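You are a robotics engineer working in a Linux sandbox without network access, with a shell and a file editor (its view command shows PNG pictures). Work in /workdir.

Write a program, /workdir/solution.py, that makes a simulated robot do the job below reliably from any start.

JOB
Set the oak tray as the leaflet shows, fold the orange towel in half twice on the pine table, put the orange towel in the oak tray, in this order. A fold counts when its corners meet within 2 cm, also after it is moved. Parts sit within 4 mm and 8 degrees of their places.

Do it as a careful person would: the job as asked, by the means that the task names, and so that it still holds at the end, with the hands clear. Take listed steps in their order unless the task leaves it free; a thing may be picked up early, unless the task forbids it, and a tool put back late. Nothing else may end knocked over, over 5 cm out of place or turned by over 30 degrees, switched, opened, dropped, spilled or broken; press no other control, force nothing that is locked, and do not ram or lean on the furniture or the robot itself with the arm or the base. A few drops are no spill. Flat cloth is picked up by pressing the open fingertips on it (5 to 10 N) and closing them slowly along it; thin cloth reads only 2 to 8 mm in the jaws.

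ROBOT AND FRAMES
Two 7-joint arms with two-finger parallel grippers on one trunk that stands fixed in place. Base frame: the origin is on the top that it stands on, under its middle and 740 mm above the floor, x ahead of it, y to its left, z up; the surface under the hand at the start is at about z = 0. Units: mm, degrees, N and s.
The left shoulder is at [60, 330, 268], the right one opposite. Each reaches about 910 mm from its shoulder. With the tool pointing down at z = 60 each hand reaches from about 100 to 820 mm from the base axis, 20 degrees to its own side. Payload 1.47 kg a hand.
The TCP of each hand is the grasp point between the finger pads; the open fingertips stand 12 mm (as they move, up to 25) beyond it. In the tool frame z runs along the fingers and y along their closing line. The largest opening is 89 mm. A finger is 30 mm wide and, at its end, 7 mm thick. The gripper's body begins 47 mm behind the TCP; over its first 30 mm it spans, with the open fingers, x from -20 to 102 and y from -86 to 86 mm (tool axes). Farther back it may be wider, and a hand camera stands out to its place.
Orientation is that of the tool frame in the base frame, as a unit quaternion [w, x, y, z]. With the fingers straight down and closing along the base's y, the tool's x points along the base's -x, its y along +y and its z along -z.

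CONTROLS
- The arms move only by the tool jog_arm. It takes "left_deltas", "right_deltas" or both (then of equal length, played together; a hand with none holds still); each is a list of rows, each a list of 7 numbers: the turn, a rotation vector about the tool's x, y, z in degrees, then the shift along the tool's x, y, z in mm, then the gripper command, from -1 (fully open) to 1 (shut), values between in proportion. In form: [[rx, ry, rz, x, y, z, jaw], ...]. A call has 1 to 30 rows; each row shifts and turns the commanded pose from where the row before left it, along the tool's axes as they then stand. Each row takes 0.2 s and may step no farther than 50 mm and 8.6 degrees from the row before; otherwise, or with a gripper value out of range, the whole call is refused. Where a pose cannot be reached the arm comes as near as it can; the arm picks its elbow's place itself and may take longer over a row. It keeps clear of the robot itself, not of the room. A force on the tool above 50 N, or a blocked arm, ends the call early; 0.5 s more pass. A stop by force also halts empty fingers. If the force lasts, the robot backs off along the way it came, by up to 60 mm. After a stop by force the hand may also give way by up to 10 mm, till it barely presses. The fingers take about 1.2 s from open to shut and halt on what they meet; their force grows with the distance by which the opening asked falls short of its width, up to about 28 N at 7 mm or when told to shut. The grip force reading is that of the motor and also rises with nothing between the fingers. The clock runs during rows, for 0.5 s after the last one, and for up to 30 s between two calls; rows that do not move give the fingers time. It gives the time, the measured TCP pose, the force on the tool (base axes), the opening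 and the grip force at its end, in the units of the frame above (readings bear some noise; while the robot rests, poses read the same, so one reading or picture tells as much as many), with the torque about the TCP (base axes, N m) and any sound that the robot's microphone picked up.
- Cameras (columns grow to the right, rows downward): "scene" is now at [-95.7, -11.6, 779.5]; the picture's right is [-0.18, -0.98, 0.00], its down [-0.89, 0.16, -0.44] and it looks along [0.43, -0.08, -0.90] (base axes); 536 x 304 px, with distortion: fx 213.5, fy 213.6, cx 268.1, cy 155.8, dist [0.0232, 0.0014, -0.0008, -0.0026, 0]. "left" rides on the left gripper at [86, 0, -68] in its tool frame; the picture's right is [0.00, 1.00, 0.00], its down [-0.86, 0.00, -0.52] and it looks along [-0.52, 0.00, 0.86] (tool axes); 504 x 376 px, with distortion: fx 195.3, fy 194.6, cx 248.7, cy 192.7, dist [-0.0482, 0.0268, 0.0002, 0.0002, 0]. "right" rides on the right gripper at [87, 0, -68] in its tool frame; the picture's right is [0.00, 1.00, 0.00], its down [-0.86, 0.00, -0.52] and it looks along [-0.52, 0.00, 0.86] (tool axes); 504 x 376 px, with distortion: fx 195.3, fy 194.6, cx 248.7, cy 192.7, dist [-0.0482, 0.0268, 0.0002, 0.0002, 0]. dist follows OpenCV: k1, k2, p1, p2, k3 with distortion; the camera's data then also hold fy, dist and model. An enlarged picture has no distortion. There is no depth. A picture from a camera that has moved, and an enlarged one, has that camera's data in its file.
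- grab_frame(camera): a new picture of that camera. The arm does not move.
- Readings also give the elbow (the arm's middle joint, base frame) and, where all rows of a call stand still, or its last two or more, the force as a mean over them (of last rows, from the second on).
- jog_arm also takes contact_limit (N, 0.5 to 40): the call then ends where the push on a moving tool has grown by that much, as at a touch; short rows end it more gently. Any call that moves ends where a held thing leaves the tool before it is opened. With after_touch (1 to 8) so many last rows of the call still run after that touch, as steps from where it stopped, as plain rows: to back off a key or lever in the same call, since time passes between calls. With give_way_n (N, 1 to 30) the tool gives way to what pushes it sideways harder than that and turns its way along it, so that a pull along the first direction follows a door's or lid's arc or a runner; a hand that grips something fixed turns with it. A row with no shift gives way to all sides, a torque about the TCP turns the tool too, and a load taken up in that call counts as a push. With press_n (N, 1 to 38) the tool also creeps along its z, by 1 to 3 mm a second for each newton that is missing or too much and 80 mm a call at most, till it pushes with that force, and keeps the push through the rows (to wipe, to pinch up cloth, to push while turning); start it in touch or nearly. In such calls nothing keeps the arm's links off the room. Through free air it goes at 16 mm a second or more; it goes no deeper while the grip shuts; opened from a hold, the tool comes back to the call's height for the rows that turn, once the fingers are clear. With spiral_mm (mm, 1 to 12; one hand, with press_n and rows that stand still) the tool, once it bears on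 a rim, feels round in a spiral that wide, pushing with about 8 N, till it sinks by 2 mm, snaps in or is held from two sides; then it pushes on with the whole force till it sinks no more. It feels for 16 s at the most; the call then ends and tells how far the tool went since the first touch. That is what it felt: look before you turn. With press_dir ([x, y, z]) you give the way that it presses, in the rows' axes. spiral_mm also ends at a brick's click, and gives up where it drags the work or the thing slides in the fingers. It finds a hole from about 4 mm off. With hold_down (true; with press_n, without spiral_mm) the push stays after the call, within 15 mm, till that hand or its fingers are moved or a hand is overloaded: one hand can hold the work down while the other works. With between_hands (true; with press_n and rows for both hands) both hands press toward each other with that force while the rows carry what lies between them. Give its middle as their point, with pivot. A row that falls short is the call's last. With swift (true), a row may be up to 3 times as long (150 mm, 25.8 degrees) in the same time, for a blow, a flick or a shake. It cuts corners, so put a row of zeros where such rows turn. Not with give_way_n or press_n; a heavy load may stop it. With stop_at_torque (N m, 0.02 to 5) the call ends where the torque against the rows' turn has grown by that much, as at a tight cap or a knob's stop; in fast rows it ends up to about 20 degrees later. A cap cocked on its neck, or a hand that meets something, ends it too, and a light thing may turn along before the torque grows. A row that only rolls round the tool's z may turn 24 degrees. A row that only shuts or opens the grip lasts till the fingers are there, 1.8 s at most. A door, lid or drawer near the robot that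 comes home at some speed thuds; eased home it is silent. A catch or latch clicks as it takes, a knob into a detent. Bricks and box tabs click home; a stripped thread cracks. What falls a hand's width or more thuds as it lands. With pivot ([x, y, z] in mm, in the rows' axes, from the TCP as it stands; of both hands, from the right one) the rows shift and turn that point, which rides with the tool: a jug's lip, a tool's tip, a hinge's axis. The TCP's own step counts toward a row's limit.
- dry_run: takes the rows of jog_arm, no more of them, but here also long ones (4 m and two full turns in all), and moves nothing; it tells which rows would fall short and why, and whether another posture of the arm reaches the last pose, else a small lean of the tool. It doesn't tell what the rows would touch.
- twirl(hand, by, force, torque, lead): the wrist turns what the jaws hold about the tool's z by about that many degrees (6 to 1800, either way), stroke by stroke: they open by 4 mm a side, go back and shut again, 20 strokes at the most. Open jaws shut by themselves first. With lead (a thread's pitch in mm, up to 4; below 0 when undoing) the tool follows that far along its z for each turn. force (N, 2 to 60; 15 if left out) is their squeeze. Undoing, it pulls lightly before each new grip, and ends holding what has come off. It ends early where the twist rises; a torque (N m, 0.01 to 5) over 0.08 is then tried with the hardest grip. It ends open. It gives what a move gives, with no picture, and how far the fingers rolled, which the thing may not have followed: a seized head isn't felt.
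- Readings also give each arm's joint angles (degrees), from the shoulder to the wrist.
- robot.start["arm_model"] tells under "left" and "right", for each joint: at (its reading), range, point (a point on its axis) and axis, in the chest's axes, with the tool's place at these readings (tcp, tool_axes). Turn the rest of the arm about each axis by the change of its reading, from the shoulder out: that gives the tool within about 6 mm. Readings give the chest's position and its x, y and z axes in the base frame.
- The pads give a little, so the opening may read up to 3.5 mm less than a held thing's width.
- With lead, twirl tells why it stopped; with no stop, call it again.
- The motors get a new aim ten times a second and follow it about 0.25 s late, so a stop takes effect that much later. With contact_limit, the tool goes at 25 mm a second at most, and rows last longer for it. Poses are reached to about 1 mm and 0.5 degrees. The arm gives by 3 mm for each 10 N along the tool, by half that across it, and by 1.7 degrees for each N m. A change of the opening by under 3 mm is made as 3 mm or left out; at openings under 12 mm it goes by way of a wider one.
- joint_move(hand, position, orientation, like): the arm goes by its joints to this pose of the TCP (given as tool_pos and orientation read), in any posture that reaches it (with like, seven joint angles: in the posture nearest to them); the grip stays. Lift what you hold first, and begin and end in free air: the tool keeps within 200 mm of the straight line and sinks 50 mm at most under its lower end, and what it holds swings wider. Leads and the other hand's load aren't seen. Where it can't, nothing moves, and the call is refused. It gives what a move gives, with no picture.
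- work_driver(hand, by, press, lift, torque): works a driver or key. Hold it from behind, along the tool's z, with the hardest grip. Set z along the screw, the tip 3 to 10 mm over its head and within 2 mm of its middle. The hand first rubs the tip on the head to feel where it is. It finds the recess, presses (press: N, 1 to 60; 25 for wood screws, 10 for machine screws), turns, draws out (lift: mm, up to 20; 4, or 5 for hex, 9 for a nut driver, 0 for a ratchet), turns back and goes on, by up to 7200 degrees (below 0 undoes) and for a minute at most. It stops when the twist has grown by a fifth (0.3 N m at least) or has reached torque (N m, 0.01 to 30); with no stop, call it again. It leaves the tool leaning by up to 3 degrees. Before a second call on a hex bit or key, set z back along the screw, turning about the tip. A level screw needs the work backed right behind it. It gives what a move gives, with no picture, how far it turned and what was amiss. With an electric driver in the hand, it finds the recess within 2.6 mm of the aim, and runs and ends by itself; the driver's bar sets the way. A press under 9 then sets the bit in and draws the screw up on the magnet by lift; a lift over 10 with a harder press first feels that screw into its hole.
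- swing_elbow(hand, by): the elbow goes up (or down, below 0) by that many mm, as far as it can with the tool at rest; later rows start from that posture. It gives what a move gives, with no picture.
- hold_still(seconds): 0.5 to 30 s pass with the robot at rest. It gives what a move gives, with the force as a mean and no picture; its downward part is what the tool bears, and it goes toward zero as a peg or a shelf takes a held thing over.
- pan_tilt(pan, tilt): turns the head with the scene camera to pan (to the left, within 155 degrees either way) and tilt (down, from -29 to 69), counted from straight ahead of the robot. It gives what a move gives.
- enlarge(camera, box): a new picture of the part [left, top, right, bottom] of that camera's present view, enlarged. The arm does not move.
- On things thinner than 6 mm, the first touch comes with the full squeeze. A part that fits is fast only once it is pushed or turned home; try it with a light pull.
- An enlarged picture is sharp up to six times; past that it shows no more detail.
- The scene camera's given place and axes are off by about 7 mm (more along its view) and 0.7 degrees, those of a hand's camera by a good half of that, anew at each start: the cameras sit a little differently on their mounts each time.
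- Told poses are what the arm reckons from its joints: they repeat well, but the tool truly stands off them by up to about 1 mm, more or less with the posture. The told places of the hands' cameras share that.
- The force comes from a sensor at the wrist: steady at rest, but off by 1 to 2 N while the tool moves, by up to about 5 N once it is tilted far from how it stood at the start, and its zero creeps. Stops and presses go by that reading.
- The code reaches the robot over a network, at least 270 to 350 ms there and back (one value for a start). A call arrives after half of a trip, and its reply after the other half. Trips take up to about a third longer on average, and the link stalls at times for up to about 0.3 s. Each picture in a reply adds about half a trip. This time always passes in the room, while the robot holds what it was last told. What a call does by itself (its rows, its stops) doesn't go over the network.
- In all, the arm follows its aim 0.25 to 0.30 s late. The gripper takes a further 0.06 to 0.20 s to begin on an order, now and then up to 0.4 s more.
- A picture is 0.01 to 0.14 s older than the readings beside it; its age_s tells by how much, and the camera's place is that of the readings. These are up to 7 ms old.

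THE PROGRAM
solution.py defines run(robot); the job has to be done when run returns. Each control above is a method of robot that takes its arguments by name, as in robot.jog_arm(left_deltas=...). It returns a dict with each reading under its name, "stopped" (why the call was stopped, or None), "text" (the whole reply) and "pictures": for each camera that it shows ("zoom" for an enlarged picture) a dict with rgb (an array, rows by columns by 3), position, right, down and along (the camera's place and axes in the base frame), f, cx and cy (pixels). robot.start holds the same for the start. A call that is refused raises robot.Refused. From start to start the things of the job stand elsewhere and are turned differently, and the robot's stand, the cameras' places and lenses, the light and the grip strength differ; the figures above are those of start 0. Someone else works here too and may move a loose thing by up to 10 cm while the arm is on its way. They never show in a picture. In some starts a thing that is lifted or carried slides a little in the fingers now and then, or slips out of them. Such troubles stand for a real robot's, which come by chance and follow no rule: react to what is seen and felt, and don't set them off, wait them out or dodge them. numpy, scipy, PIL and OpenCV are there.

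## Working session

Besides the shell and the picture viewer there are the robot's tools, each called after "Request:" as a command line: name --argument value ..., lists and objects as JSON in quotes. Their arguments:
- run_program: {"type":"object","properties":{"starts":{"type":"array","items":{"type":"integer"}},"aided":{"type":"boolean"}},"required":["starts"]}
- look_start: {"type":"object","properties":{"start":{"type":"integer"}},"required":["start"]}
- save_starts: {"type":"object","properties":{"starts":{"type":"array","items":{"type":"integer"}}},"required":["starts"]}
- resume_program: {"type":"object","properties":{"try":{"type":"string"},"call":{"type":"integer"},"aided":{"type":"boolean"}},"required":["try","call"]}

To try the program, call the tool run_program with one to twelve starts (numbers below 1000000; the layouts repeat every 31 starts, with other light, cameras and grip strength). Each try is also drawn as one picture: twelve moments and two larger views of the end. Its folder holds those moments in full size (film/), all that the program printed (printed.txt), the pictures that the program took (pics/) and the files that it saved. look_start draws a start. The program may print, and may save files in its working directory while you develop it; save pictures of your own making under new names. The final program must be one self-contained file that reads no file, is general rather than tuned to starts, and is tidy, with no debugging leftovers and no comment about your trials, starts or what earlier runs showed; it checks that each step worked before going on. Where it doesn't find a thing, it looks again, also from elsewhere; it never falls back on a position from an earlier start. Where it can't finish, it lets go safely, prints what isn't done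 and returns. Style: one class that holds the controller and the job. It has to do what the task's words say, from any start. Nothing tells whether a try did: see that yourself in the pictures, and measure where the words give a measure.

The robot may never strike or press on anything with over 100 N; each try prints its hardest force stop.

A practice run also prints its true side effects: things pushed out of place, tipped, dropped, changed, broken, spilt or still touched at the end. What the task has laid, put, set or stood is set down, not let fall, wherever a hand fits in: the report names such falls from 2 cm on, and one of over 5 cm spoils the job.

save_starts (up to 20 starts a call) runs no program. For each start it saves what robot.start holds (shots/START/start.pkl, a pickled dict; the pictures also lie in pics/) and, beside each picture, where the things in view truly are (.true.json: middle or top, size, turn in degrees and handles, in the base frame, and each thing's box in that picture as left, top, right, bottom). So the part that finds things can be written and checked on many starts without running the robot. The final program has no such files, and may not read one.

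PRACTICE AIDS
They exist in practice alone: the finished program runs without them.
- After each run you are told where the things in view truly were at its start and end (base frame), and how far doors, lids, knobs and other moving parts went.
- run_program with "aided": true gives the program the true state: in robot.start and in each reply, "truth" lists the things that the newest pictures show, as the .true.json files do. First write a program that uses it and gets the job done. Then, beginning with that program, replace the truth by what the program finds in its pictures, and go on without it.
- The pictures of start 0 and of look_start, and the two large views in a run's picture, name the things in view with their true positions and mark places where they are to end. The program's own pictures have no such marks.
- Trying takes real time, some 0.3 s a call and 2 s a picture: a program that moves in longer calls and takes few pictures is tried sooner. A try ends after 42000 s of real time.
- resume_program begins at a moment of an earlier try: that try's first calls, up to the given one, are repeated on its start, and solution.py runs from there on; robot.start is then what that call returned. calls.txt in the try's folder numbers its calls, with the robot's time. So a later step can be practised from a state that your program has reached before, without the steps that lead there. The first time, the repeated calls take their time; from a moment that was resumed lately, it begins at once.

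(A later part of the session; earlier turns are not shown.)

```bash
cd /workdir && cat src/3_arm.py src/4_control.py
```

```text
# ---------------------------------------------------------------- arm kinematics

class Arm:
    """One arm's kinematics, worked out for many postures (rows of joint angles) at once."""

    def __init__(self, hand, model):
        self.hand = hand
        self.zero, self.range, self.points, self.axes, self.tcp = (
            np.array(model[key], float) for key in ("at", "range", "point", "axis", "tcp"))
        self.range[3, 0] = 25  # a straighter elbow is too near its singularity
        self.tool_axes = np.array(model["tool_axes"]).T
        self.leaflet = np.array([[0.0, 0.0, -1e4]])

    def forward(self, postures):
        turn, shift, points, axes = np.eye(3)[None].repeat(len(postures), 0), SHOULDER[self.hand] * UP, [], []
        for point, axis, change in zip(self.points, self.axes, (postures - self.zero).T):
            points.append(turn @ point + shift)
            axes.append(turn @ axis)
            turn = turn @ rot(change[:, None] * axis)
            shift = points[-1] - turn @ point
        return turn @ self.tcp + shift, turn @ self.tool_axes, np.stack(points, 1), np.stack(axes, 1)

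    def reach(self, postures, pose, rounds, first_joint=0):
        """The least joint changes toward a pose, as the robot's own controller makes them, and what is left."""
        postures = postures.copy()
        for _ in range(rounds):
            tcp, tool, points, axes = self.forward(postures)
            miss = np.c_[pose[0] - tcp, rotvec(pose[1] @ tool.transpose(0, 2, 1))]
            rates = np.concatenate([np.radians(np.cross(axes, tcp[:, None] - points)), axes], 2)[:, first_joint:]
            step = (rates @ np.linalg.solve(rates.transpose(0, 2, 1) @ rates + 1e-3 * np.eye(6), miss[..., None]))[..., 0]
            postures[:, first_joint:] += step / np.maximum(1, abs(step).max(1, keepdims=True) / 25)
        return postures, abs(miss).max(1)

    def postures(self, pose):
        out = bearing(pose[0] - SHOULDER[self.hand])
        roll = SIDE[self.hand] * wrap(out - split(pose[1])[0])
        seeds = np.array([[first, second, 0.8 * wrap(SIDE[self.hand] * out - first), 100, fifth, 50, roll - fifth]
                          for first in range(10, 171, 10) for second in (-40, 40) for fifth in (-80, 0, 80)], float)
        found, miss = self.reach(seeds, pose, 16, first_joint=1)
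        found = wrap(found[miss < 0.5])
        return found[np.unique(np.round(found / 4), axis=0, return_index=True)[1]]

    def room(self, postures):
        """The least margin to a joint's stop (degrees), the leaflet or the table (mm)."""
        tcp, tool, points, axes = self.forward(postures)
        stops = np.minimum(postures - self.range[:, 0], self.range[:, 1] - postures).min(1)
        along, inward = SIDE[self.hand] * axes[:, 2], SIDE[self.hand] * axes[:, 1]
        sheet = (self.leaflet - points[0, 0]).T
        a, b, c = along @ sheet, inward @ sheet, np.cross(along, inward) @ sheet
        upper_arm = np.sqrt((a - a.clip(0, 290)) ** 2 + (b - b.clip(0, 85)) ** 2 + c ** 2).min(1) - 62
        links = np.stack([points[:, 3], points[:, [3, 5]].mean(1), points[:, 5], points[:, 6] - 97 * tool[:, :, 2]], 1)
        forearm = norm(links[:, :, None] - self.leaflet).min((1, 2)) - 75
        wrist = norm((tcp - 130 * tool[:, :, 2])[:, None] - self.leaflet).min(1) - 50
        return np.min([stops, upper_arm, forearm, wrist, links[..., 2].min(1) - 140], 0)

    def rehearse(self, postures, poses):
        """The least room on the way through the poses, from each posture."""
        room = np.full(len(postures), 99.0)
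        for pose in poses:
            postures, miss = self.reach(postures, pose, 3)
            room = np.minimum(room, np.where(miss > 1, -miss - 20, self.room(postures)))
        return room


def coordinates(hand, pose, roll=0.0):
    """A pose as position, heading and lean, the heading unwound to where the wrist can roll."""
    heading, lean = split(pose[1])
    middle = bearing(pose[0] - SHOULDER[hand]) - SIDE[hand] * roll
    return np.r_[pose[0], middle + wrap(heading - middle), lean]


def tracks(starts, paths, step, turn):
    """Each hand's path cut into small steps, the hands passing their waypoints together."""
    rows = {hand: [starts[hand]] for hand in paths}
    for goals in zip(*paths.values()):
        ends = {hand: coordinates(hand, goal) for hand, goal in zip(paths, goals)}
        gaps = [ends[hand] - rows[hand][-1] for hand in paths]
        count = int(max(max(norm(gap[:3]) / step, (abs(gap[3]) + norm(gap[4:])) / turn) for gap in gaps)) + 1
        for hand in paths:
            rows[hand] += list(np.linspace(rows[hand][-1], ends[hand], count + 1)[1:])
    return {hand: [(row[:3], rot(row[4:]) @ attitude(row[3])) for row in rows[hand]] for hand in paths}


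# ---------------------------------------------------------------- controller and job

class Setback(Exception):
    """A step did not work; it may be tried again."""


class Job:
    GRIP_HEIGHT = {"yellow": 4, "pink": 4, "teal": 4, "crock": 6, "cork": 6.5, "dish": 9, "soap": 7}
    HOLDER = {"cork": "crock", "soap": "dish"}
    SEAT_HEIGHT = {"cork": 25.5, "soap": 13}
    SURVEY = {"left": [(450, 300, 300, -135, 0, 0), (540, 320, 240, -90, 30, -20), (470, 260, 250, -45, 0, 0),
                       (480, 200, 210, -10, 28, -90), (500, 330, 230, 10, 22, 150), (480, 420, 280, -60, 20, 30),
                       (450, 500, 300, -90, 0, 0)],
              "right": [(450, -260, 300, 135, 0, 0), (580, -250, 240, 90, 30, 0), (520, -240, 230, 45, 0, 0),
                        (430, -270, 230, 0, 22, 180), (450, -110, 230, 0, 0, 0), (430, 80, 220, -15, 25, 110),
                        (520, -20, 230, -60, 0, 0)]}

    def __init__(self, robot):
        self.robot, self.last = robot, robot.start
        self.arms = {hand: Arm(hand, robot.start["arm_model"][hand]) for hand in SIDE}
        self.opening = {hand: FULL_OPEN for hand in SIDE}
        self.mount = {camera: np.zeros(6) for camera in ("scene", *SIDE)}
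        self.lens = {hand: View(robot.start["pictures"][hand], np.zeros(6)) for hand in SIDE}
        for hand, lens in self.lens.items():
            lens.pose = compose(inverse(self.pose(hand)), lens.told)
        self.where, self.match, self.set, self.held = {}, {}, [], None
        self.cloth = np.zeros((0, 3))

    # ------------------------------------------------------------ moving

    def call(self, control, **arguments):
        reply = getattr(self.robot, control)(**arguments)
        if "left_tool_pos" in reply:
            self.last = reply
        if self.held:
            name, hand, hold = self.held
            if "left the tool" in reply["text"] or self.width(hand) < 12:
                self.held = None
            else:
                self.where[name] = compose(self.pose(hand), inverse(hold))
        return reply

    def pose(self, hand):
        w, *vector = self.last[hand + "_orientation"]
        return np.array(self.last[hand + "_tool_pos"], float), Rotation.from_quat([*vector, w]).as_matrix()

    def width(self, hand):
        return self.last[hand + "_width"]

    def here(self, hand):
        return coordinates(hand, self.pose(hand), self.last[hand + "_joint angles"][6])

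    def jaw(self, hand):
        return float(1 - 2 * min(self.opening[hand] / FULL_OPEN, 1))

    def plan(self, hand, path, sway=150):
        """The room that the arm has along a path, and the posture to begin it in if the present one won't do."""
        arm, now = self.arms[hand], np.array([self.last[hand + "_joint angles"]], float)
        direct = arm.rehearse(now, tracks({hand: self.here(hand)}, {hand: path}, 50, 12)[hand][1:])[0]
        if direct >= 10:
            return direct, None
        postures = arm.postures(path[0])
        if not len(postures):
            return direct, None
        room = arm.rehearse(postures, tracks({hand: coordinates(hand, path[0])}, {hand: path[1:]}, 50, 12)[hand])
        start, end = self.pose(hand), path[0]
        corners = np.r_[np.concatenate(hand_pieces(self.width(hand))), [[102, 0, -47]]]
        floor = min(placed(start, corners)[:, 2].min(), placed(end, corners)[:, 2].min(), 120) - 25
        for share in np.linspace(0.1, 0.9, 7):
            between = now + share * (postures - now)
            tcp, tool = arm.forward(between)[:2]
            off = norm(tcp - start[0] - share * (end[0] - start[0]))
            lowest = tcp[:, 2] + (tool[:, 2] @ corners.T).min(1)
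            room = np.min([room, arm.room(between) + 4, sway + 10 - off, lowest - floor,
                           tcp[:, 2] - min(start[0][2], end[0][2]) + 45], 0)
        best = np.argmax(np.minimum(room, 16) - abs(postures - now).max(1) / 40)
        return (room[best], postures[best]) if room[best] > direct + 2 else (direct, None)

    def ready(self, hand, path, sway=150):
        """Goes to the start of a path, in a posture from which the arm can follow all of it."""
        room, posture = self.plan(hand, path, sway)
        if room < -6:
            raise Setback(f"the {hand} arm has no room for that")
        if posture is not None:
            *vector, w = Rotation.from_matrix(path[0][1]).as_quat().tolist()
            try:
                self.call("joint_move", hand=hand, position=path[0][0].tolist(), orientation=[w, *vector],
                          like=posture.tolist())
            except self.robot.Refused:
                pass
        self.move(hand, path[0])

    def follow(self, paths, step=45, **options):
        """Moves the hands through their waypoints. With a contact limit, tells whether something was touched."""
        rows = {}
        for hand, poses in tracks({hand: self.here(hand) for hand in paths}, paths, step, 8).items():
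            steps = [compose(inverse(a), b) for a, b in zip(poses, poses[1:])]
            rows[hand + "_deltas"] = [np.r_[rotvec(turn), shift, self.jaw(hand)].tolist() for shift, turn in steps]
        for first in range(0, len(steps), 30):
            reply = self.call("jog_arm", **{key: value[first:first + 30] for key, value in rows.items()}, **options)
            if reply["stopped"] and "contact_limit" in options and "left the tool" not in reply["stopped"]:
                return True
            if reply["stopped"] or "out of reach" in reply["text"]:
                raise Setback(reply["stopped"] or "a pose is out of reach")
        return False

    def move(self, hand, *path, **options):
        return self.follow({hand: path}, **options)

    def grip(self, hands, width):
        """Opens or shuts the jaws. A grip that stalls before it squeezes is eased and shut again."""
        self.opening.update({hand: width for hand in hands})
        self.call("jog_arm", **{hand + "_deltas": [[0] * 6 + [self.jaw(hand)]] for hand in hands})
        for hand in list(hands) * 2:
            if width == 0 and self.last[hand + "_gripper_force"] < 13:
                eased = 1 - 2 * min((self.width(hand) + 6) / FULL_OPEN, 1)
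                self.call("jog_arm", **{hand + "_deltas": [[0] * 6 + [eased], [0] * 6 + [1]]})

    def press(self, hand, force, **options):
        self.call("jog_arm", **{hand + "_deltas": [[0] * 6 + [self.jaw(hand)]] * 7}, press_n=force, **options)

    def rise(self, hand, height):
        position, axes = self.pose(hand)
        if position[2] < height - 5:
            self.move(hand, (at(position, height), axes))

    def park(self, hand):
        home = np.array([440.0, -470 * SIDE[hand], 290])
        if norm(self.pose(hand)[0] - home) > 50:
            self.rise(hand, 170)
            self.ready(hand, [(home, attitude(70 * SIDE[hand]))])

    def clearance(self, points, ignore=(), table=True):
        """How near points come to the table, the cloths and the other things."""
        gaps = [points[:, 2].min() + 3] * table
        for name, pose in self.where.items():
            x, y, z = within(pose, points).T
            if name == "leaflet":
                gaps.append(np.maximum(0.877 * (x - 94) + 0.48 * z, abs(y) - 210).min())
            elif name == "tray":
                outside = np.max([abs(x) - 135, abs(y) - 140, z + 3 - np.where(x > 50, WELL_TOP, TRAY_RIM)], 0)
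                in_bay = np.min([88 - abs(x - BAY_MIDDLE[0]), 131 - abs(y), z + 3 - TRAY_FLOOR], 0)
                gaps.append(np.maximum(outside, in_bay).min() + 99 * (name in ignore))
            elif name not in ignore:
                gaps.append(SHAPES[name].distance(pose, points).min())
        if len(self.cloth):
            gaps.append(np.maximum(KDTree(self.cloth[:, :2]).query(points[:, :2])[0], points[:, 2] - 80).min() + 2)
        return min(gaps)

    # ------------------------------------------------------------ looking

    def view_of(self, camera, picture):
        pieces = [placed(self.pose(camera), piece) for piece in hand_pieces(self.width(camera))] if camera in SIDE else []
        return View(picture, self.mount[camera], pieces)

    def look(self, camera):
        return self.view_of(camera, self.call("grab_frame", camera=camera)["pictures"][camera])

    def close_up(self, hand, point, radius):
        lens = self.lens[hand]
        corners = within(self.pose(hand), point) + box((-radius, radius), (-radius, radius), [0]) @ lens.pose[1].T
        pixels = np.int32(np.clip(lens.project(corners), 0, np.array(lens.clear.shape[::-1]) - 1))
        if np.ptp(pixels, axis=0).min() < 40:
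            return self.look(hand)
        reply = self.call("enlarge", camera=hand, box=np.r_[pixels.min(0), pixels.max(0)].tolist())
        return self.view_of(hand, reply["pictures"]["zoom"])

    def survey(self):
        """Looks the table over with both hands, calibrates their cameras and finds everything."""
        views = {hand: [self.look(hand)] for hand in SIDE}
        self.follow({hand: [(at(self.pose(hand)[0] * [0.9, 1, 1], 300), self.pose(hand)[1])] for hand in SIDE})
        for stops in zip(*self.SURVEY.values()):
            self.follow({hand: [(np.array(stop[:3], float), attitude(*stop[3:]))] for hand, stop in zip(SIDE, stops)})
            for hand in SIDE:
                views[hand].append(self.look(hand))
        for hand in SIDE:
            self.mount[hand] = calibrate(views[hand])
            for view in views[hand]:
                view.remount(self.mount[hand])
        views = views["right"][2:] + views["left"][3:5]
        for name in ("leaflet", "tray", "board", *PARTS):
            self.where[name] = search(name, views, self.open_table(name))[1]
        self.cloth = GRID[expanse(ORANGE, views) > 0]
        sheet = [(94 - z * 145 / 265, y, z) for z, count in ((265, 22), (200, 8), (130, 8), (60, 8))
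                 for y in np.linspace(-210, 210, count)]
        for arm in self.arms.values():
            arm.leaflet = placed(self.where["leaflet"], sheet)

    def open_table(self, name):
        if name == "leaflet":
            return GRID[..., 0] < 320
        x, y, _ = np.moveaxis(within(self.where["leaflet"], GRID), -1, 0)
        in_reach = np.min([norm(GRID - at(shoulder, 0)) for shoulder in SHOULDER.values()], 0) < 690
        return ((x > 105) | (abs(y) > 220)) & (abs(GRID[..., 0] - 450) < 270) & in_reach

    def find_again(self, name, tried):
        """Looks the whole table over for a thing that is not at the spots tried."""
        self.park("left")
        self.rise("right", 200)
        views = []
        for stop in self.SURVEY["right"][1:]:
            self.ready("right", [(np.array(stop[:3], float), attitude(*stop[3:]))])
            views.append(self.look("right"))
        untried = np.all([norm(GRID - at(point, 0)) > 35 for point in tried], 0)
        self.where[name] = search(name, views, self.open_table(name) & untried)[1]

    def focus(self, name):
        """The point to look at: a part's middle, or the tray's next empty well."""
        if name in PARTS:
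            return np.minimum(self.where[name][0], [np.inf, np.inf, 55])
        empty = [(80, 0.8 * well[1], WELL_TOP) for part, well in WELLS.items() if part not in self.set]
        return placed(self.where[name], (empty + [(50, 0, WELL_TOP)])[0])

    def view_on(self, hand, name):
        """A close view of a thing, less what the parts in the hand or in the tray cover."""
        view = self.close_up(hand, self.focus(name), 75 if name in PARTS else 300 if self.held or "dish" in self.set else 150)
        for part in self.set * (name == "tray") + list(self.held[:1] if self.held else ()):
            view.hide(placed(self.where[part], SHAPES[part].points))
        return view

    def still_there(self, hand, name):
        view, before = self.view_on(hand, name), self.where[name]
        if name in PARTS:
            score, pose = refine(SHAPES[name], [view], before, [3, 3, 0], [0, 0, 4])
        else:
            score, pose = locate(name, [view], before, self.open_table(name))
        across = np.cross(pose[0] - before[0], unit(before[0] - view.pose[0]))
        return score > 0.45 * self.match[name] and norm(across) < (4 if name in PARTS else 6)

    def inspect(self, name):
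        """Measures a thing from opposite sides, and searches for it if it has gone."""
        tried, height = [], 210 if name == "tray" and "dish" in self.set else 150
        for attempt in range(6):
            middle, paths = self.focus(name), {}
            for hand in ("right", "left"):
                out = bearing(middle - SHOULDER[hand]) / 2 + 25 * (attempt % 2)
                headings = sorted((out - 75, out + 75), key=lambda heading: abs(heading - self.here(hand)[3]))
                paths[hand] = [(at(middle, height) + 15 * toward(heading), attitude(heading)) for heading in headings]
            hand = self.held[1] if self.held else max(paths, key=lambda hand: min(self.plan(hand, paths[hand])[0], 4))
            self.park(other(hand))
            self.rise(hand, 150)
            self.ready(hand, paths[hand])
            views = [self.view_on(hand, name)]
            self.move(hand, paths[hand][1])
            views.append(self.view_on(hand, name))
            score, pose = locate(name, views, self.where[name], self.open_table(name))
            if score > 0.32 - 0.01 * attempt:
                self.where[name], self.match[name] = pose, score
                if norm(self.focus(name) - middle) < 30:
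                    return views
            elif attempt % 2:
                tried.append(middle)
                self.find_again(name, tried)
        raise Setback(f"the {name} is not to be seen")
```

```bash
cd /workdir && cat src/5_tray.py
```

```text
    # ------------------------------------------------------------ setting the tray

    def seat(self, name):
        """The pose in which a part is to end."""
        if name in self.HOLDER:
            holder = self.where[self.HOLDER[name]]
            return holder[0] + self.SEAT_HEIGHT[name] * UP, rot(UP * bearing(holder[1][:, 0]))
        height = TRAY_FLOOR + SHAPES[name].rest_height(np.eye(3))
        return compose(self.where["tray"], (at(WELLS[name], height), np.eye(3)))

    def seated(self, name):
        off, turn = compose(inverse(self.seat(name)), self.where[name])
        aligned = SHAPES[name].round or abs(wrap(bearing(turn[:, 0]), 180)) < 6
        centred = norm(off[:2]) < (3 if name == "soap" else 5)
        return centred and aligned and abs(off[2]) < 4 and angle_between(turn[:, 2], UP) < 7

    def holds(self, name, pitches):
        """Ways to take a part: the tool's pose in the part's frame, and the part's width between the fingers."""
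        shape, axes = SHAPES[name], self.where[name][1]
        level = bearing(axes[2]) if shape.round else 0
        for yaw, pitch in itertools.product(range(0, 360, 15 if shape.round else 90), pitches):
            tool = attitude(level + yaw) @ rot(LEFT * pitch)
            width = np.ptp(shape.points @ tool[:, 1])
            if width < 65 and abs(axes[2] @ tool[:, 1]) < (0.45 if axes[2, 2] > 0.7 else 0.2):
                yield (self.GRIP_HEIGHT[name] * UP - (tip_length(width) - 6) * tool[:, 2], tool), width

    def route(self, grasp, target):
        """Over a part, down to it, up over everything, across and down."""
        return [(at(grasp[0] - 50 * grasp[1][:, 2], 160), grasp[1]), (grasp[0] - 50 * grasp[1][:, 2], grasp[1]), grasp,
                (at(grasp[0], 150), grasp[1]), (at(target[0], 150), target[1]), target]

    def choose(self, name, hands, pitches, goals):
        """The hand, hold and goal with the most room for the fingers and the arm at both ends."""
        options = []
        for hold, width in self.holds(name, pitches):
            grasp = compose(self.where[name], hold)
            gap = min(self.clearance(placed(grasp, hand_cloud(w)), [name]) for w in (width, width + 16))
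            options.append((min(gap, 10) - abs(wrap(split(grasp[1])[0] - 20)) / 90, gap, hold, width, grasp))
        trials = []
        for merit, gap, hold, width, grasp in sorted(options, key=lambda option: -option[0])[:8]:
            ranked, cloud = [], hand_cloud(width + 12)
            for goal in goals:
                target = compose(goal, hold)
                end_gap = self.clearance(placed(target, cloud), [name, self.HOLDER.get(name)])
                turn = norm(rotvec(target[1] @ grasp[1].T))
                ranked.append((merit + min(end_gap, 10) - turn / 120, min(gap, end_gap), hold, width, grasp, goal))
            trials += sorted(ranked, key=lambda trial: -trial[0])[:8]
        best = None
        for _, gap, hold, width, grasp, goal in sorted(trials, key=lambda trial: -trial[0]):
            for hand in hands:
                if best is None or min(3 * gap, 8) > best[0]:
                    room = min(self.plan(hand, self.route(grasp, compose(goal, hold)))[0], 3 * gap, 8)
                    if best is None or room > best[0]:
                        best = room, hand, hold, width, goal
        if best is None or best[0] < -6:
            raise Setback(f"there is no room to take the {name}")
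        return best[1:]

    def fetch(self, name, hand, hold, width, goal):
        """Takes a part and brings it over its goal, no higher than the things in its way call for."""
        route = self.route(compose(self.where[name], hold), compose(goal, hold))
        self.park(other(hand))
        self.opening[hand] = width + 16
        self.ready(hand, route)
        for stage, care in zip(route[1:3], ({}, {"contact_limit": 5})):
            if not self.still_there(hand, name):
                raise Setback(f"the {name} has moved")
            if self.move(hand, stage, **care):
                raise Setback(f"the fingers met something on the way to the {name}")
        self.grip([hand], 0)
        if abs(self.width(hand) + 0.5 - width) > 5:
            raise Setback(f"the jaws did not get the {name}")
        self.held = name, hand, hold
        cloud = np.r_[hand_cloud(width), within(hold, SHAPES[name].points)]
        for height in range(int(max(route[2][0][2], route[5][0][2])) + 30, 200, 10):
            way = [(at(position, height), axes) for position, axes in route[3:5]]
            poses = tracks({hand: coordinates(hand, way[0])}, {hand: way[1:]}, 15, 8)[hand]
            if self.clearance(np.concatenate([placed(pose, cloud) for pose in poses]), [name]) > 14:
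                break
        self.move(hand, *way, step=30)

    def let_go(self, hand, extra=12):
        self.held = None
        self.grip([hand], self.width(hand) + extra)
        position, axes = self.pose(hand)
        if position[2] < 140:
            self.move(hand, (position - 45 * axes[:, 2], axes), (at(position - 45 * axes[:, 2], 160), axes), step=25)
        self.opening[hand] = FULL_OPEN

    def free_spots(self, name):
        """Spots on the table that the right hand can reach, the clearest first."""
        spots = sorted(box(range(420, 640, 20), range(-200, 200, 20), [5]), key=lambda p: norm(p - [440, 0, 0]))
        return sorted(spots, key=lambda p: -min(self.clearance(p + ring(0, 25), [name], table=False), 20))

    def set_down(self, spot):
        """Lowers the held part onto the table, turned as it is."""
        name, hand, hold = self.held
        axes = self.where[name][1]
        target = compose((at(spot, SHAPES[name].rest_height(axes)), axes), hold)
        self.rise(hand, 150)
        self.move(hand, (at(target[0], 150), target[1]), raised(target, 25), step=30)
        self.move(hand, raised(target, -6), contact_limit=3, step=3)
        self.let_go(hand, 20)

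    def stand_up(self, name):
        """Stands a part upright on a free spot of the table, where the right hand can take it."""
        height = SHAPES[name].rest_height(np.eye(3))
        goals = [(at(spot, height), axes) for spot in self.free_spots(name)[:12:2] for axes in turned(45)]
        pitches = (0,) if self.where[name][1][2, 2] > 0.7 else (-65, -45, -35, 35, 45, 65)
        hand, hold, width, goal = self.choose(name, ("right", "left"), pitches, goals)
        self.fetch(name, hand, hold, width, goal)
        self.set_down(goal[0])

    def insert(self, name):
        """Takes an upright part and lowers it into its place by touch."""
        goals = [compose(self.seat(name), (np.zeros(3), axes)) for axes in turned(30 if SHAPES[name].round else 180)]
        hand, hold, width, goal = self.choose(name, ["right"], [0], goals)
        over_seat = compose(inverse(self.seat(name)), compose(goal, hold))
        self.fetch(name, hand, hold, width, goal)
        if not self.still_there(hand, self.HOLDER.get(name, "tray")):
            self.inspect_tray()
        target = compose(self.seat(name), over_seat)
        self.move(hand, (at(target[0], self.pose(hand)[0][2]), target[1]), raised(target, 22), step=25)
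        self.move(hand, raised(target, -3), contact_limit=3, step=2.5)
        for short, search_round in ((4, {}), (6, {"spiral_mm": 6})):
            if self.pose(hand)[0][2] - target[0][2] > short:
                self.press(hand, 8, **search_round)
        if self.pose(hand)[0][2] - target[0][2] > 6:
            raise Setback(f"the {name} does not go in")
        self.let_go(hand)
        self.where[name] = compose(compose(self.seat(name), over_seat), inverse(hold))
        if name == "cork":
            self.press_cork(hand)

    def press_cork(self, hand):
        """Pushes the cork home with the shut fingertips, no harder than it takes."""
        position = self.where["cork"][0]
        home = spot(position, self.pose(hand)[1], self.seat("crock")[0][2] + self.SEAT_HEIGHT["cork"] + 10.5)
        self.grip([hand], 8)
        self.move(hand, raised(home, 16), step=25)
        self.move(hand, raised(home, -3), contact_limit=3, step=2.5)
        for force in (12, 24, 36):
            self.press(hand, force)
            if self.pose(hand)[0][2] < home[0][2] + 1:
                break
        self.rise(hand, 150)
        self.opening[hand] = FULL_OPEN

    def inspect_tray(self):
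        """Measures the tray; the parts set in it go along if it has been moved."""
        before = self.where["tray"]
        views = self.inspect("tray")
        if norm(self.where["tray"][0] - before[0]) > 8:
            for name in self.set:
                self.where[name] = compose(self.where["tray"], compose(inverse(before), self.where[name]))
        return views

    def check_tray(self):
        """Whether all parts show in their places; those that don't are to be set anew."""
        views = self.inspect_tray()
        for view in views:
            view.clear[:] = 1
        for name in set(self.set) - set(self.HOLDER.values()):
            points = placed(self.where[name], 0.9 * SHAPES[name].points)
            if colour_vote(SHAPES[name].colour, views, points[None]).mean() < 0.1:
                self.set.remove(name)
        return len(self.set) == len(PARTS)

    def set_part(self, name):
        for attempt in range(9):
            try:
                if name in WELLS and attempt == 0 and self.set:
                    self.inspect_tray()
                self.inspect(name)
                if name in WELLS and attempt and not self.seated(name):
                    self.inspect_tray()
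                if self.seated(name):
                    return self.set.append(name)
                if self.where[name][1][2, 2] < 0.7 or norm((self.where[name][0] - SHOULDER["right"])[:2]) > 690:
                    self.stand_up(name)
                else:
                    self.insert(name)
            except Setback as setback:
                print(f"Trying again: {setback}")
                self.free_hands()
        raise Setback(f"the {name} is not in its place")

    def free_hands(self):
        if self.held:
            self.set_down(self.free_spots(self.held[0])[0])
        for hand in SIDE:
            if self.opening[hand] < FULL_OPEN:
                self.let_go(hand, 12 * (self.opening[hand] == 0))

    def set_tray(self):
        self.inspect_tray()
        # The tray lies on the table, so the height at which it is seen is an error of the camera's mount.
        self.mount["right"][:3] += self.where["tray"][0][2] * self.lens["right"].pose[1][2]
        self.where["tray"][0][2] = 0
        for _ in range(3):
            for name in PARTS:
                if name not in self.set:
                    self.set_part(name)
            if self.check_tray():
                return
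        raise Setback("the parts do not stay in their places")
```

```bash
cd /workdir && cat dev/mk.sh dev/trace.py dev/m_tray.py dev/m_x.py dev/tr.sh dev/lib.py dev/mont.py dev/show.sh; cat tmp/t8.py
```

```text
#!/bin/bash
# mk.sh MAIN [RUN N] : dev build = src + trace + main (+ the job's state at my call number N of RUN, for boot())
cd /workdir; rm -f tmp/v.png; cat src/[0-8]*.py dev/trace.py dev/$1.py > solution.py
python3 - $2 $3 >> solution.py <<'P'
import sys,pickle,zlib,base64
st=None
if len(sys.argv)>2:
    f=open(f'runs/{sys.argv[1]}/states.pkl','rb')
    while True:
        try: n,s=pickle.load(f)
        except EOFError: break
        if n>int(sys.argv[2]): break
    st=base64.b64encode(zlib.compress(pickle.dumps(s)))
print('_STATE=',st)
P
python3 -m py_compile solution.py


# ---- dev-only tracing
import json, time, pickle, os, traceback
_N={'yellow':'yellow miniature','pink':'pink miniature','teal':'teal miniature','crock':'stoneware crock','cork':'wide cork','dish':'china dish','soap':'olive soap tablet','tray':'oak tray','board':'toiletries board','leaflet':'oak tray leaflet'}
_S={'job':None,'truth':{},'n':0,'depth':0}
def _f(a):
    if isinstance(a,tuple) and len(a)==2 and getattr(a[1],'shape',0)==(3,3): return f"({_f(a[0])} y{bearing(a[1][:,0]):.0f} t{angle_between(a[1][:,2],UP):.0f})"
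    if isinstance(a,np.ndarray): return '['+','.join(_f(x) for x in a)+']' if a.size<13 else '..'
    if isinstance(a,(list,tuple)): return '['+','.join(_f(x) for x in a)+']' if len(a)<8 else '..'
    if isinstance(a,dict): return '{'+','.join(f'{k}:{_f(x)}' for k,x in a.items())+'}'
    if isinstance(a,(float,np.floating)): return ('%.2f'%a if abs(a)<1 else '%.1f'%a if abs(a)<30 else '%.0f'%a).replace('0.','.',int(abs(a)<1))
    return str(a) if isinstance(a,(str,int,bool,np.bool_,np.integer,type(None))) else '_'
def say(*a):
    with open('say.txt','a') as f: print(f"#{_S['n']}",*map(_f,a),file=f)
def _err(name,pose):
    t=_S['truth'].get(_N[name])
    return t and ('err',(pose[0]-t['centre'])[:2+(name in PARTS)].round(1),'' if SHAPES[name].round else wrap(bearing(pose[1][:,0])-t['yaw'],90),t['tilt'])
def towel(tag=''):
    t=_S['truth'].get('orange towel')
    if t: k=np.array(t['own_corners']); say('TOWEL',tag,k.astype(int),t['lies_open'],'top',int(t['top_z']),'d',[int(norm(k[i]-k[j])) for i,j in ((0,1),(1,2),(2,3),(3,0),(0,2),(1,3))]); return k
_call=Job.call
def _logged(self,name,**kw):
    _S['job']=self
    try: r=_call(self,name,**kw)
    except self.robot.Refused as e: _S['n']+=1; say('REFUSED',name,str(e)[:200]); raise
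    _S['n']+=1
    _S['truth'].update({t['name']:t for t in r.get('truth',[]) if 'top' not in t})
    with open('log.jsonl','a') as f: f.write(json.dumps({'call':name,'n':_S['n'],'camera':kw.get('camera'),'mount':self.mount,**{k:v for k,v in r.items() if k not in ('pictures','text')}},default=lambda a:a.tolist())+'\n')
    pickle.dump((_S['n'],dict({k:v for k,v in self.__dict__.items() if k not in ('robot','last','arms','lens')},sheet=self.arms['left'].leaflet)),open('states.pkl','ab'))
    extra=[l[:130] for l in r['text'].split('\n') if not l.startswith(('time_s','left_','right_','chest','head pan','taken','hardest','stops so')) and 'joints allow' not in l and 'times; it' not in l and 'as much as was asked' not in l]
    if extra: say('TEXT',name,extra)
    if 'contact_limit' in kw and r['stopped'] or 'press_n' in kw: h='left' if 'left_deltas' in kw else 'right'; say('touch',h[0],str(r[h+'_tool_pos']),r[h+'_force'])
    return r
Job.call=_logged
def _wrap(owner,name,after):
    fn=owner[name] if isinstance(owner,dict) else getattr(owner,name,None)
    if fn is None: return
    def w(*a,**k):
        _S['depth']+=isinstance(owner,dict)
        try: r=fn(*a,**k)
        finally: _S['depth']-=isinstance(owner,dict)
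        if not _S['depth']: after(r,*a)
        return r
    owner.__setitem__(name,w) if isinstance(owner,dict) else setattr(owner,name,w)
_name=lambda sh:[k for k,v in SHAPES.items() if v is sh][0]
def _draw(tag,sh,views,pose):
    v=views[-1]; im=v.rgb[:,:,::-1].copy(); im[v.clear==0]=im[v.clear==0]//4*3+np.uint8([60,0,0])
    for q in v.project(sh.outline(pose,v.pose[0],120)[0]): cv2.circle(im,tuple(int(x) for x in q*16),20,(0,0,255),-1,cv2.LINE_AA,4)
    cv2.imwrite(f"o{_S['n']:03d}_{tag}_{_name(sh)}.jpg",im)
for _k in ('search','locate'): _wrap(globals(),_k,lambda r,n,v,*a:(say('search' if len(v)>1 else 'refine',n,r[0],r[1],*(_err(n,r[1]) or ())),_draw('search',SHAPES[n],v,r[1])))
_wrap(globals(),'refine',lambda r,sh,v,p,*a:(say('refine',_name(sh),r[0],r[1][0]-p[0],angle_between(r[1][1][:,2],p[1][:,2]),*(_err(_name(sh),r[1]) or ())),_draw('refine',sh,v,r[1])))
_wrap(globals(),'colour_vote',lambda r,c,v,p:len(p)==1 and say('vote',r.mean()))
_wrap(globals(),'calibrate',lambda r,v:say('calib',r))
_wrap(Job,'choose',lambda r,s,n,*a:say('choose',n,r[0],compose(s.where[n],r[1]),r[2],compose(r[3],r[1])))
_wrap(Job,'grip',lambda r,s,hs,w:w==0 and say('grip',*[(h[0],s.width(h),s.last[h+'_gripper_force']) for h in hs]))
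_wrap(Job,'seated',lambda r,s,n:say('seated',n,r,compose(inverse(s.seat(n)),s.where[n])))
_ready=Job.ready
def _r(self,hand,path,sway=150):
    room,p=self.plan(hand,path,sway)
    if room<6: say('TIGHT',hand,room,path[0])
    _ready(self,hand,path,sway)
Job.ready=_r
_init=Setback.__init__
def _sb(self,m):
    say('SETBACK',m[:110]); _init(self,m); _S[m]=_S.get(m,0)+1
    if _S[m]>_S.get('max',2): raise RuntimeError('dev stop')
Setback.__init__=_sb
def save(j,tag): pickle.dump({k:v for k,v in j.__dict__.items() if k in ('mount','where','opening')},open(f"state_{tag}.pkl",'wb')); say('SAVED',tag)
def guarded(main):
    def run(robot):
        try: main(robot)
        except Exception: say('CRASH '+traceback.format_exc()[-500:] if 'dev stop' not in traceback.format_exc()[-12:] else 'DEV STOP')
    return run
def boot(robot):
    import base64,zlib
    robot.start['pictures']={h:robot.grab_frame(camera=h)['pictures'][h] for h in SIDE}; _S['n']+=2
    for h in SIDE: open('log.jsonl','a').write(json.dumps({'call':'grab_frame','n':1+(h=='right'),'camera':h,**{k:v for k,v in robot.start.items() if k.startswith(('left_','right_'))}})+'\n')
    j=Job(robot); j.look('scene')
    if _STATE:
        st=pickle.loads(zlib.decompress(base64.b64decode(_STATE)))
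        for a in j.arms.values(): a.leaflet=st['sheet']
        j.__dict__.update(st)
    else:
        for n,full in _N.items():
            t=_S['truth'].get(full)
            if t: j.where[n]=(np.array(t['centre'])*[1,1,n in PARTS],rot(UP*(t['yaw']-90*(n in('board','leaflet')))))
    return j
@guarded
def run(robot):
    j = Job(robot); j.survey(); j.set_tray(); j.park('right'); j.park('left'); j.look('scene'); save(j,'tray')
@guarded
def run(robot):
    j=boot(robot); c=j.where['cork'][0]
    def side():
        A=attitude(90,35,-90); j.ready('right',[(c+[0,25,110],A),(c+[0,20,50],A)]); j.move('right',(c+[0,20,50],A)); j.close_up('right',c,45); say(str(_S['truth']['wide cork']))
    j.grip(['right'],88); side(); j.grip(['right'],8)
    j.move('right',(c+[0,0,80],attitude(90)),(c+[0,0,45],attitude(90)))
    j.move('right',(c+[0,0,25],attitude(90)),contact_limit=3,step=2)
    for f in (10,35):
        j.call('jog_arm',right_deltas=[[0]*6+[j.jaw('right')]]*12,press_n=f); j.look('scene'); say(str(_S['truth']['wide cork']))
    j.rise('right',130); j.grip(['right'],88); side()
#!/bin/bash
# tr.sh RUN : the notable lines of a tray run
for d in /workdir/runs/$1_start*; do echo "== ${d##*/} $(tail -1 $d/say.txt | cut -c1-60)"; python3 - $d <<'P'
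import sys,re
for l in open(sys.argv[1]+'/say.txt'):
    m=re.match(r'#(\d+) (search|refine) (\w+) (\S+).*err \[(\S+)\]',l); keep=True
    if m:
        e=max(abs(float(x)) for x in m[5].split(',')); keep=e>(8 if int(m[1])<25 else 3 if m[2]=='search' else 6) or int(m[1])>24 and float(m[4])<(.4 if m[2]=='search' else .33)
    elif re.search(r'calib|seated \w+ True|choose|grip \[|touch|SAVED',l): keep=False
    elif 'vote' in l: keep=float(l.split()[-1])<.15
    elif 'seated' in l:
        keep=max(abs(float(x)) for x in re.search(r'\(\[(\S+)\]',l)[1].split(',')[:2])<25
    if keep: print(l.rstrip()[:150])
P
done
import sys, glob, json, pickle, time
sys.path.insert(0,'/workdir/dev')
from data import *
open('/workdir/tmp/all.py','w').write(''.join(open(_f).read() for _f in sorted(glob.glob('/workdir/src/[0-9]*.py'))))
exec(compile(open('/workdir/tmp/all.py').read(),'/workdir/tmp/all.py','exec'))
np.set_printoptions(precision=1,suppress=True,linewidth=200)
NAMES={'yellow':'yellow miniature','pink':'pink miniature','teal':'teal miniature','crock':'stoneware crock','cork':'wide cork','dish':'china dish','soap':'olive soap tablet','tray':'oak tray','board':'toiletries board','leaflet':'oak tray leaflet'}
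CAM=(np.array([86.5,0,-68]),np.array([[0,1,0],[-.856,0,-.517],[-.517,0,.856]]).T)
def view(p,x,full=None,width=88.8):
    q=full or p; tool=compose((q['position'],np.c_[q['right'],q['down'],q['along']]),inverse(CAM))
    return View(p,x,[placed(tool,k) for k in hand_pieces(width)])
def draw(v,items,crop=None,size=250):
    im=v.rgb[:,:,::-1].copy(); im[v.clear==0]=im[v.clear==0]//2+np.uint8([100,0,0]); o=np.zeros(2); k=1
    if crop is not None:
        c=v.project(crop[0]); r=norm(v.project(crop[0]+crop[1]*v.pose[1][:,0])-c); k=size/2/r; o=c-r
        im=cv2.warpAffine(im,np.array([[k,0,-k*o[0]],[0,k,-k*o[1]]]),(size,size),flags=cv2.INTER_CUBIC)
    for sh,pose in items:
        for q in (v.project(sh.outline(pose,v.pose[0],70)[0])-o)*k: cv2.circle(im,tuple(np.int32(q*16)),14,(0,0,255),-1,cv2.LINE_AA,4)
    return im
class Run:
    def __init__(s,d):
        s.d=d if d.startswith('runs') else 'runs/'+d; s.log={r['n']:r for r in log(s.d)}
        fs=[f for f in sorted(glob.glob(s.d+'/pics/*.png')) if not f.split('/')[-1].startswith('000_')]
        ns=[n for n,r in s.log.items() if r['call'] in ('grab_frame','enlarge')]
        s.files=dict(zip(ns,fs))
    def state(s,n): return [r for k,r in s.log.items() if k<=n and 'left_tool_pos' in r][-1]
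    def pose(s,n,h):
        r=s.state(n); w,*v=r[h+'_orientation']; return np.array(r[h+'_tool_pos']),Rotation.from_quat([*v,w]).as_matrix()
    def view(s,n,mount=None):
        c=s.log[n]['camera']; m=np.array(s.log[max(s.log)]['mount'][c]) if mount is None else mount
        return View(load(s.files[n]),m,[placed(s.pose(n,c),k) for k in hand_pieces(s.state(n)[c+'_width'])] if c!='scene' else [])
    def truth(s,n,name):
        return [t for k,r in s.log.items() if k<=n for t in r.get('truth',[]) if t['name']==NAMES.get(name,name) and 'top' not in t][-1]
def states(R):
    f=open(R.d+'/states.pkl','rb'); S={}
    while True:
        try: n,s=pickle.load(f); S[n]=s
        except EOFError: return S
def cases(pattern,kind='search',names=PARTS,last=260):
    import re
    for d in sorted(glob.glob('runs/'+pattern)):
        R=Run(d); S=states(R); seen=set()
        for l in open(d+'/say.txt'):
            m=re.match(r'#(\d+) '+kind+r' (\w+)',l)
            if m and 24<int(m[1])<last and m[2] in names and R.log[int(m[1])]['call']=='enlarge':
                n,name=int(m[1]),m[2]; t=R.truth(n,name); key=(name,*t['centre'],len(S[n]['set']))
                if key in seen: continue
                seen.add(key); vs=[R.view(k) for k in [k for k in R.files if k<=n][-2 if kind=='search' else -1:]]
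                for p in S[n]['set']*(name=='tray')+list(S[n]['held'][:1] if S[n]['held'] else ()):
                    for v in vs[-1:] if S[n]['held'] and p==S[n]['held'][0] else vs: v.hide(placed(S[n]['where'][p],SHAPES[p].points))
                yield d[5:],n,name,vs,t
class Fake:
    Refused=KeyError
    def __init__(s): s.start=pickle.load(open('/workdir/shots/0/start.pkl','rb'))
def job_at(R,n):
    j=Job(Fake()); st=states(R)[n]; j.__dict__.update(st); j.last=R.state(n)
    for a in j.arms.values(): a.leaflet=st['sheet']
    return j
def rectify(v,pose,xs,ys,z):
    G=np.stack(np.meshgrid(xs,ys,float(z),indexing='ij'),-1)[:,:,0]; return sample(v.rgb,v.project(placed(pose,G)))[:,:,::-1].copy()
import sys, cv2, numpy as np
def mont(ims, cols, scale=1.0, labels=None):
    ims=[cv2.imread(i) if isinstance(i,str) else i for i in ims]
    ims=[cv2.cvtColor(i,cv2.COLOR_GRAY2BGR) if i.ndim==2 else i for i in ims]
    ims=[cv2.resize(i,None,fx=scale,fy=scale,interpolation=cv2.INTER_AREA if scale<1 else cv2.INTER_CUBIC) for i in ims]
    h=max(i.shape[0] for i in ims); w=max(i.shape[1] for i in ims)
    rows=(len(ims)+cols-1)//cols
    out=np.zeros((rows*h,cols*w,3),np.uint8)
    for k,i in enumerate(ims):
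        y,x=k//cols*h,k%cols*w
        out[y:y+i.shape[0],x:x+i.shape[1]]=i
        if labels: 
            cv2.putText(out,str(labels[k]),(x+3,y+13),0,.42,(0,0,0),3); cv2.putText(out,str(labels[k]),(x+3,y+13),0,.42,(0,255,0),1)
    return out
if __name__=='__main__':
    fs=sys.argv[3:]
    cv2.imwrite('/workdir/tmp/v.png',mont(fs,int(sys.argv[1]),float(sys.argv[2]),[f.split('start')[-1].replace('/pics','').replace('.png','') for f in fs]))
#!/bin/bash
# show.sh RUN NLAST COLS SCALE
for d in /workdir/runs/$1_start*; do echo $d; grep -E "${5:-TOWEL [a-z]|TEXT|ready|grip|got}" $d/say.txt | cut -c1-170; done
python3 /workdir/dev/mont.py $3 $4 $(for d in /workdir/runs/$1_start*; do ls $d/pics/*.png | grep -v "${6:-scene}" | tail -$2; done)
import sys; sys.path.insert(0,'dev')
from lib import *
for d in ('035_start57','035_start74','036_start26','037_start5','037_start3','037_start0','037_start22'):
    R=Run(d); S=states(R); ns=[int(l.split()[0][1:]) for l in open(R.d+'/say.txt') if 'search tray' in l][1:]; m=S[ns[0]]['mount']['right'].copy(); out=[]; seen=set()
    for n in ns:
        W=[w for k,w in WELLS.items() if k not in S[n]['set']]
        if not W or S[n]['held'] or len(W) in seen: continue
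        seen.add(len(W))
        ks=[k for k in R.files if k<=n][-2:]; vs=[R.view(k,m) for k in ks]; t=R.truth(n,'tray'); T=(at(t['centre'],0),rot(UP*t['yaw']))
        for v in vs:
            for p in S[n]['set']: v.hide(placed(S[n]['where'][p],SHAPES[p].points))
        P=S[n+2]['where']['tray']; P=(at(P[0],0),P[1]); w=at(W[0],0)
        F=[fit_wells(v,P,W,n==ns[0]) for v in vs]; E=np.array([placed(f,w)-placed(T,w) for f in F])
        if n==ns[0]:
            c=np.mean([at(x,0) for x in W[:4]],0); Q=np.array([placed(f,c) for f in F]); dm=np.mean([(q-at(Q.mean(0),0))@v.told[1] for q,v in zip(Q,vs)],0); m[:3]-=dm; out.append(f'z{Q[:,2]} dm{dm}')
            k=[int(l.split()[0][1:]) for l in open(R.d+'/say.txt') if 'search crock' in l][1]; c=np.array(R.truth(k,'crock')['centre']); out.append('crock%s'%(settle('crock',[R.view(x,m) for x in [x for x in R.files if x<=k][-2:]],(c,np.eye(3)),3)[1][0]-c))
        out.append(f'{E.mean(0)[:2]}±{norm(E[0]-E[1])/2:.1f}')
    print(d,*out)
```

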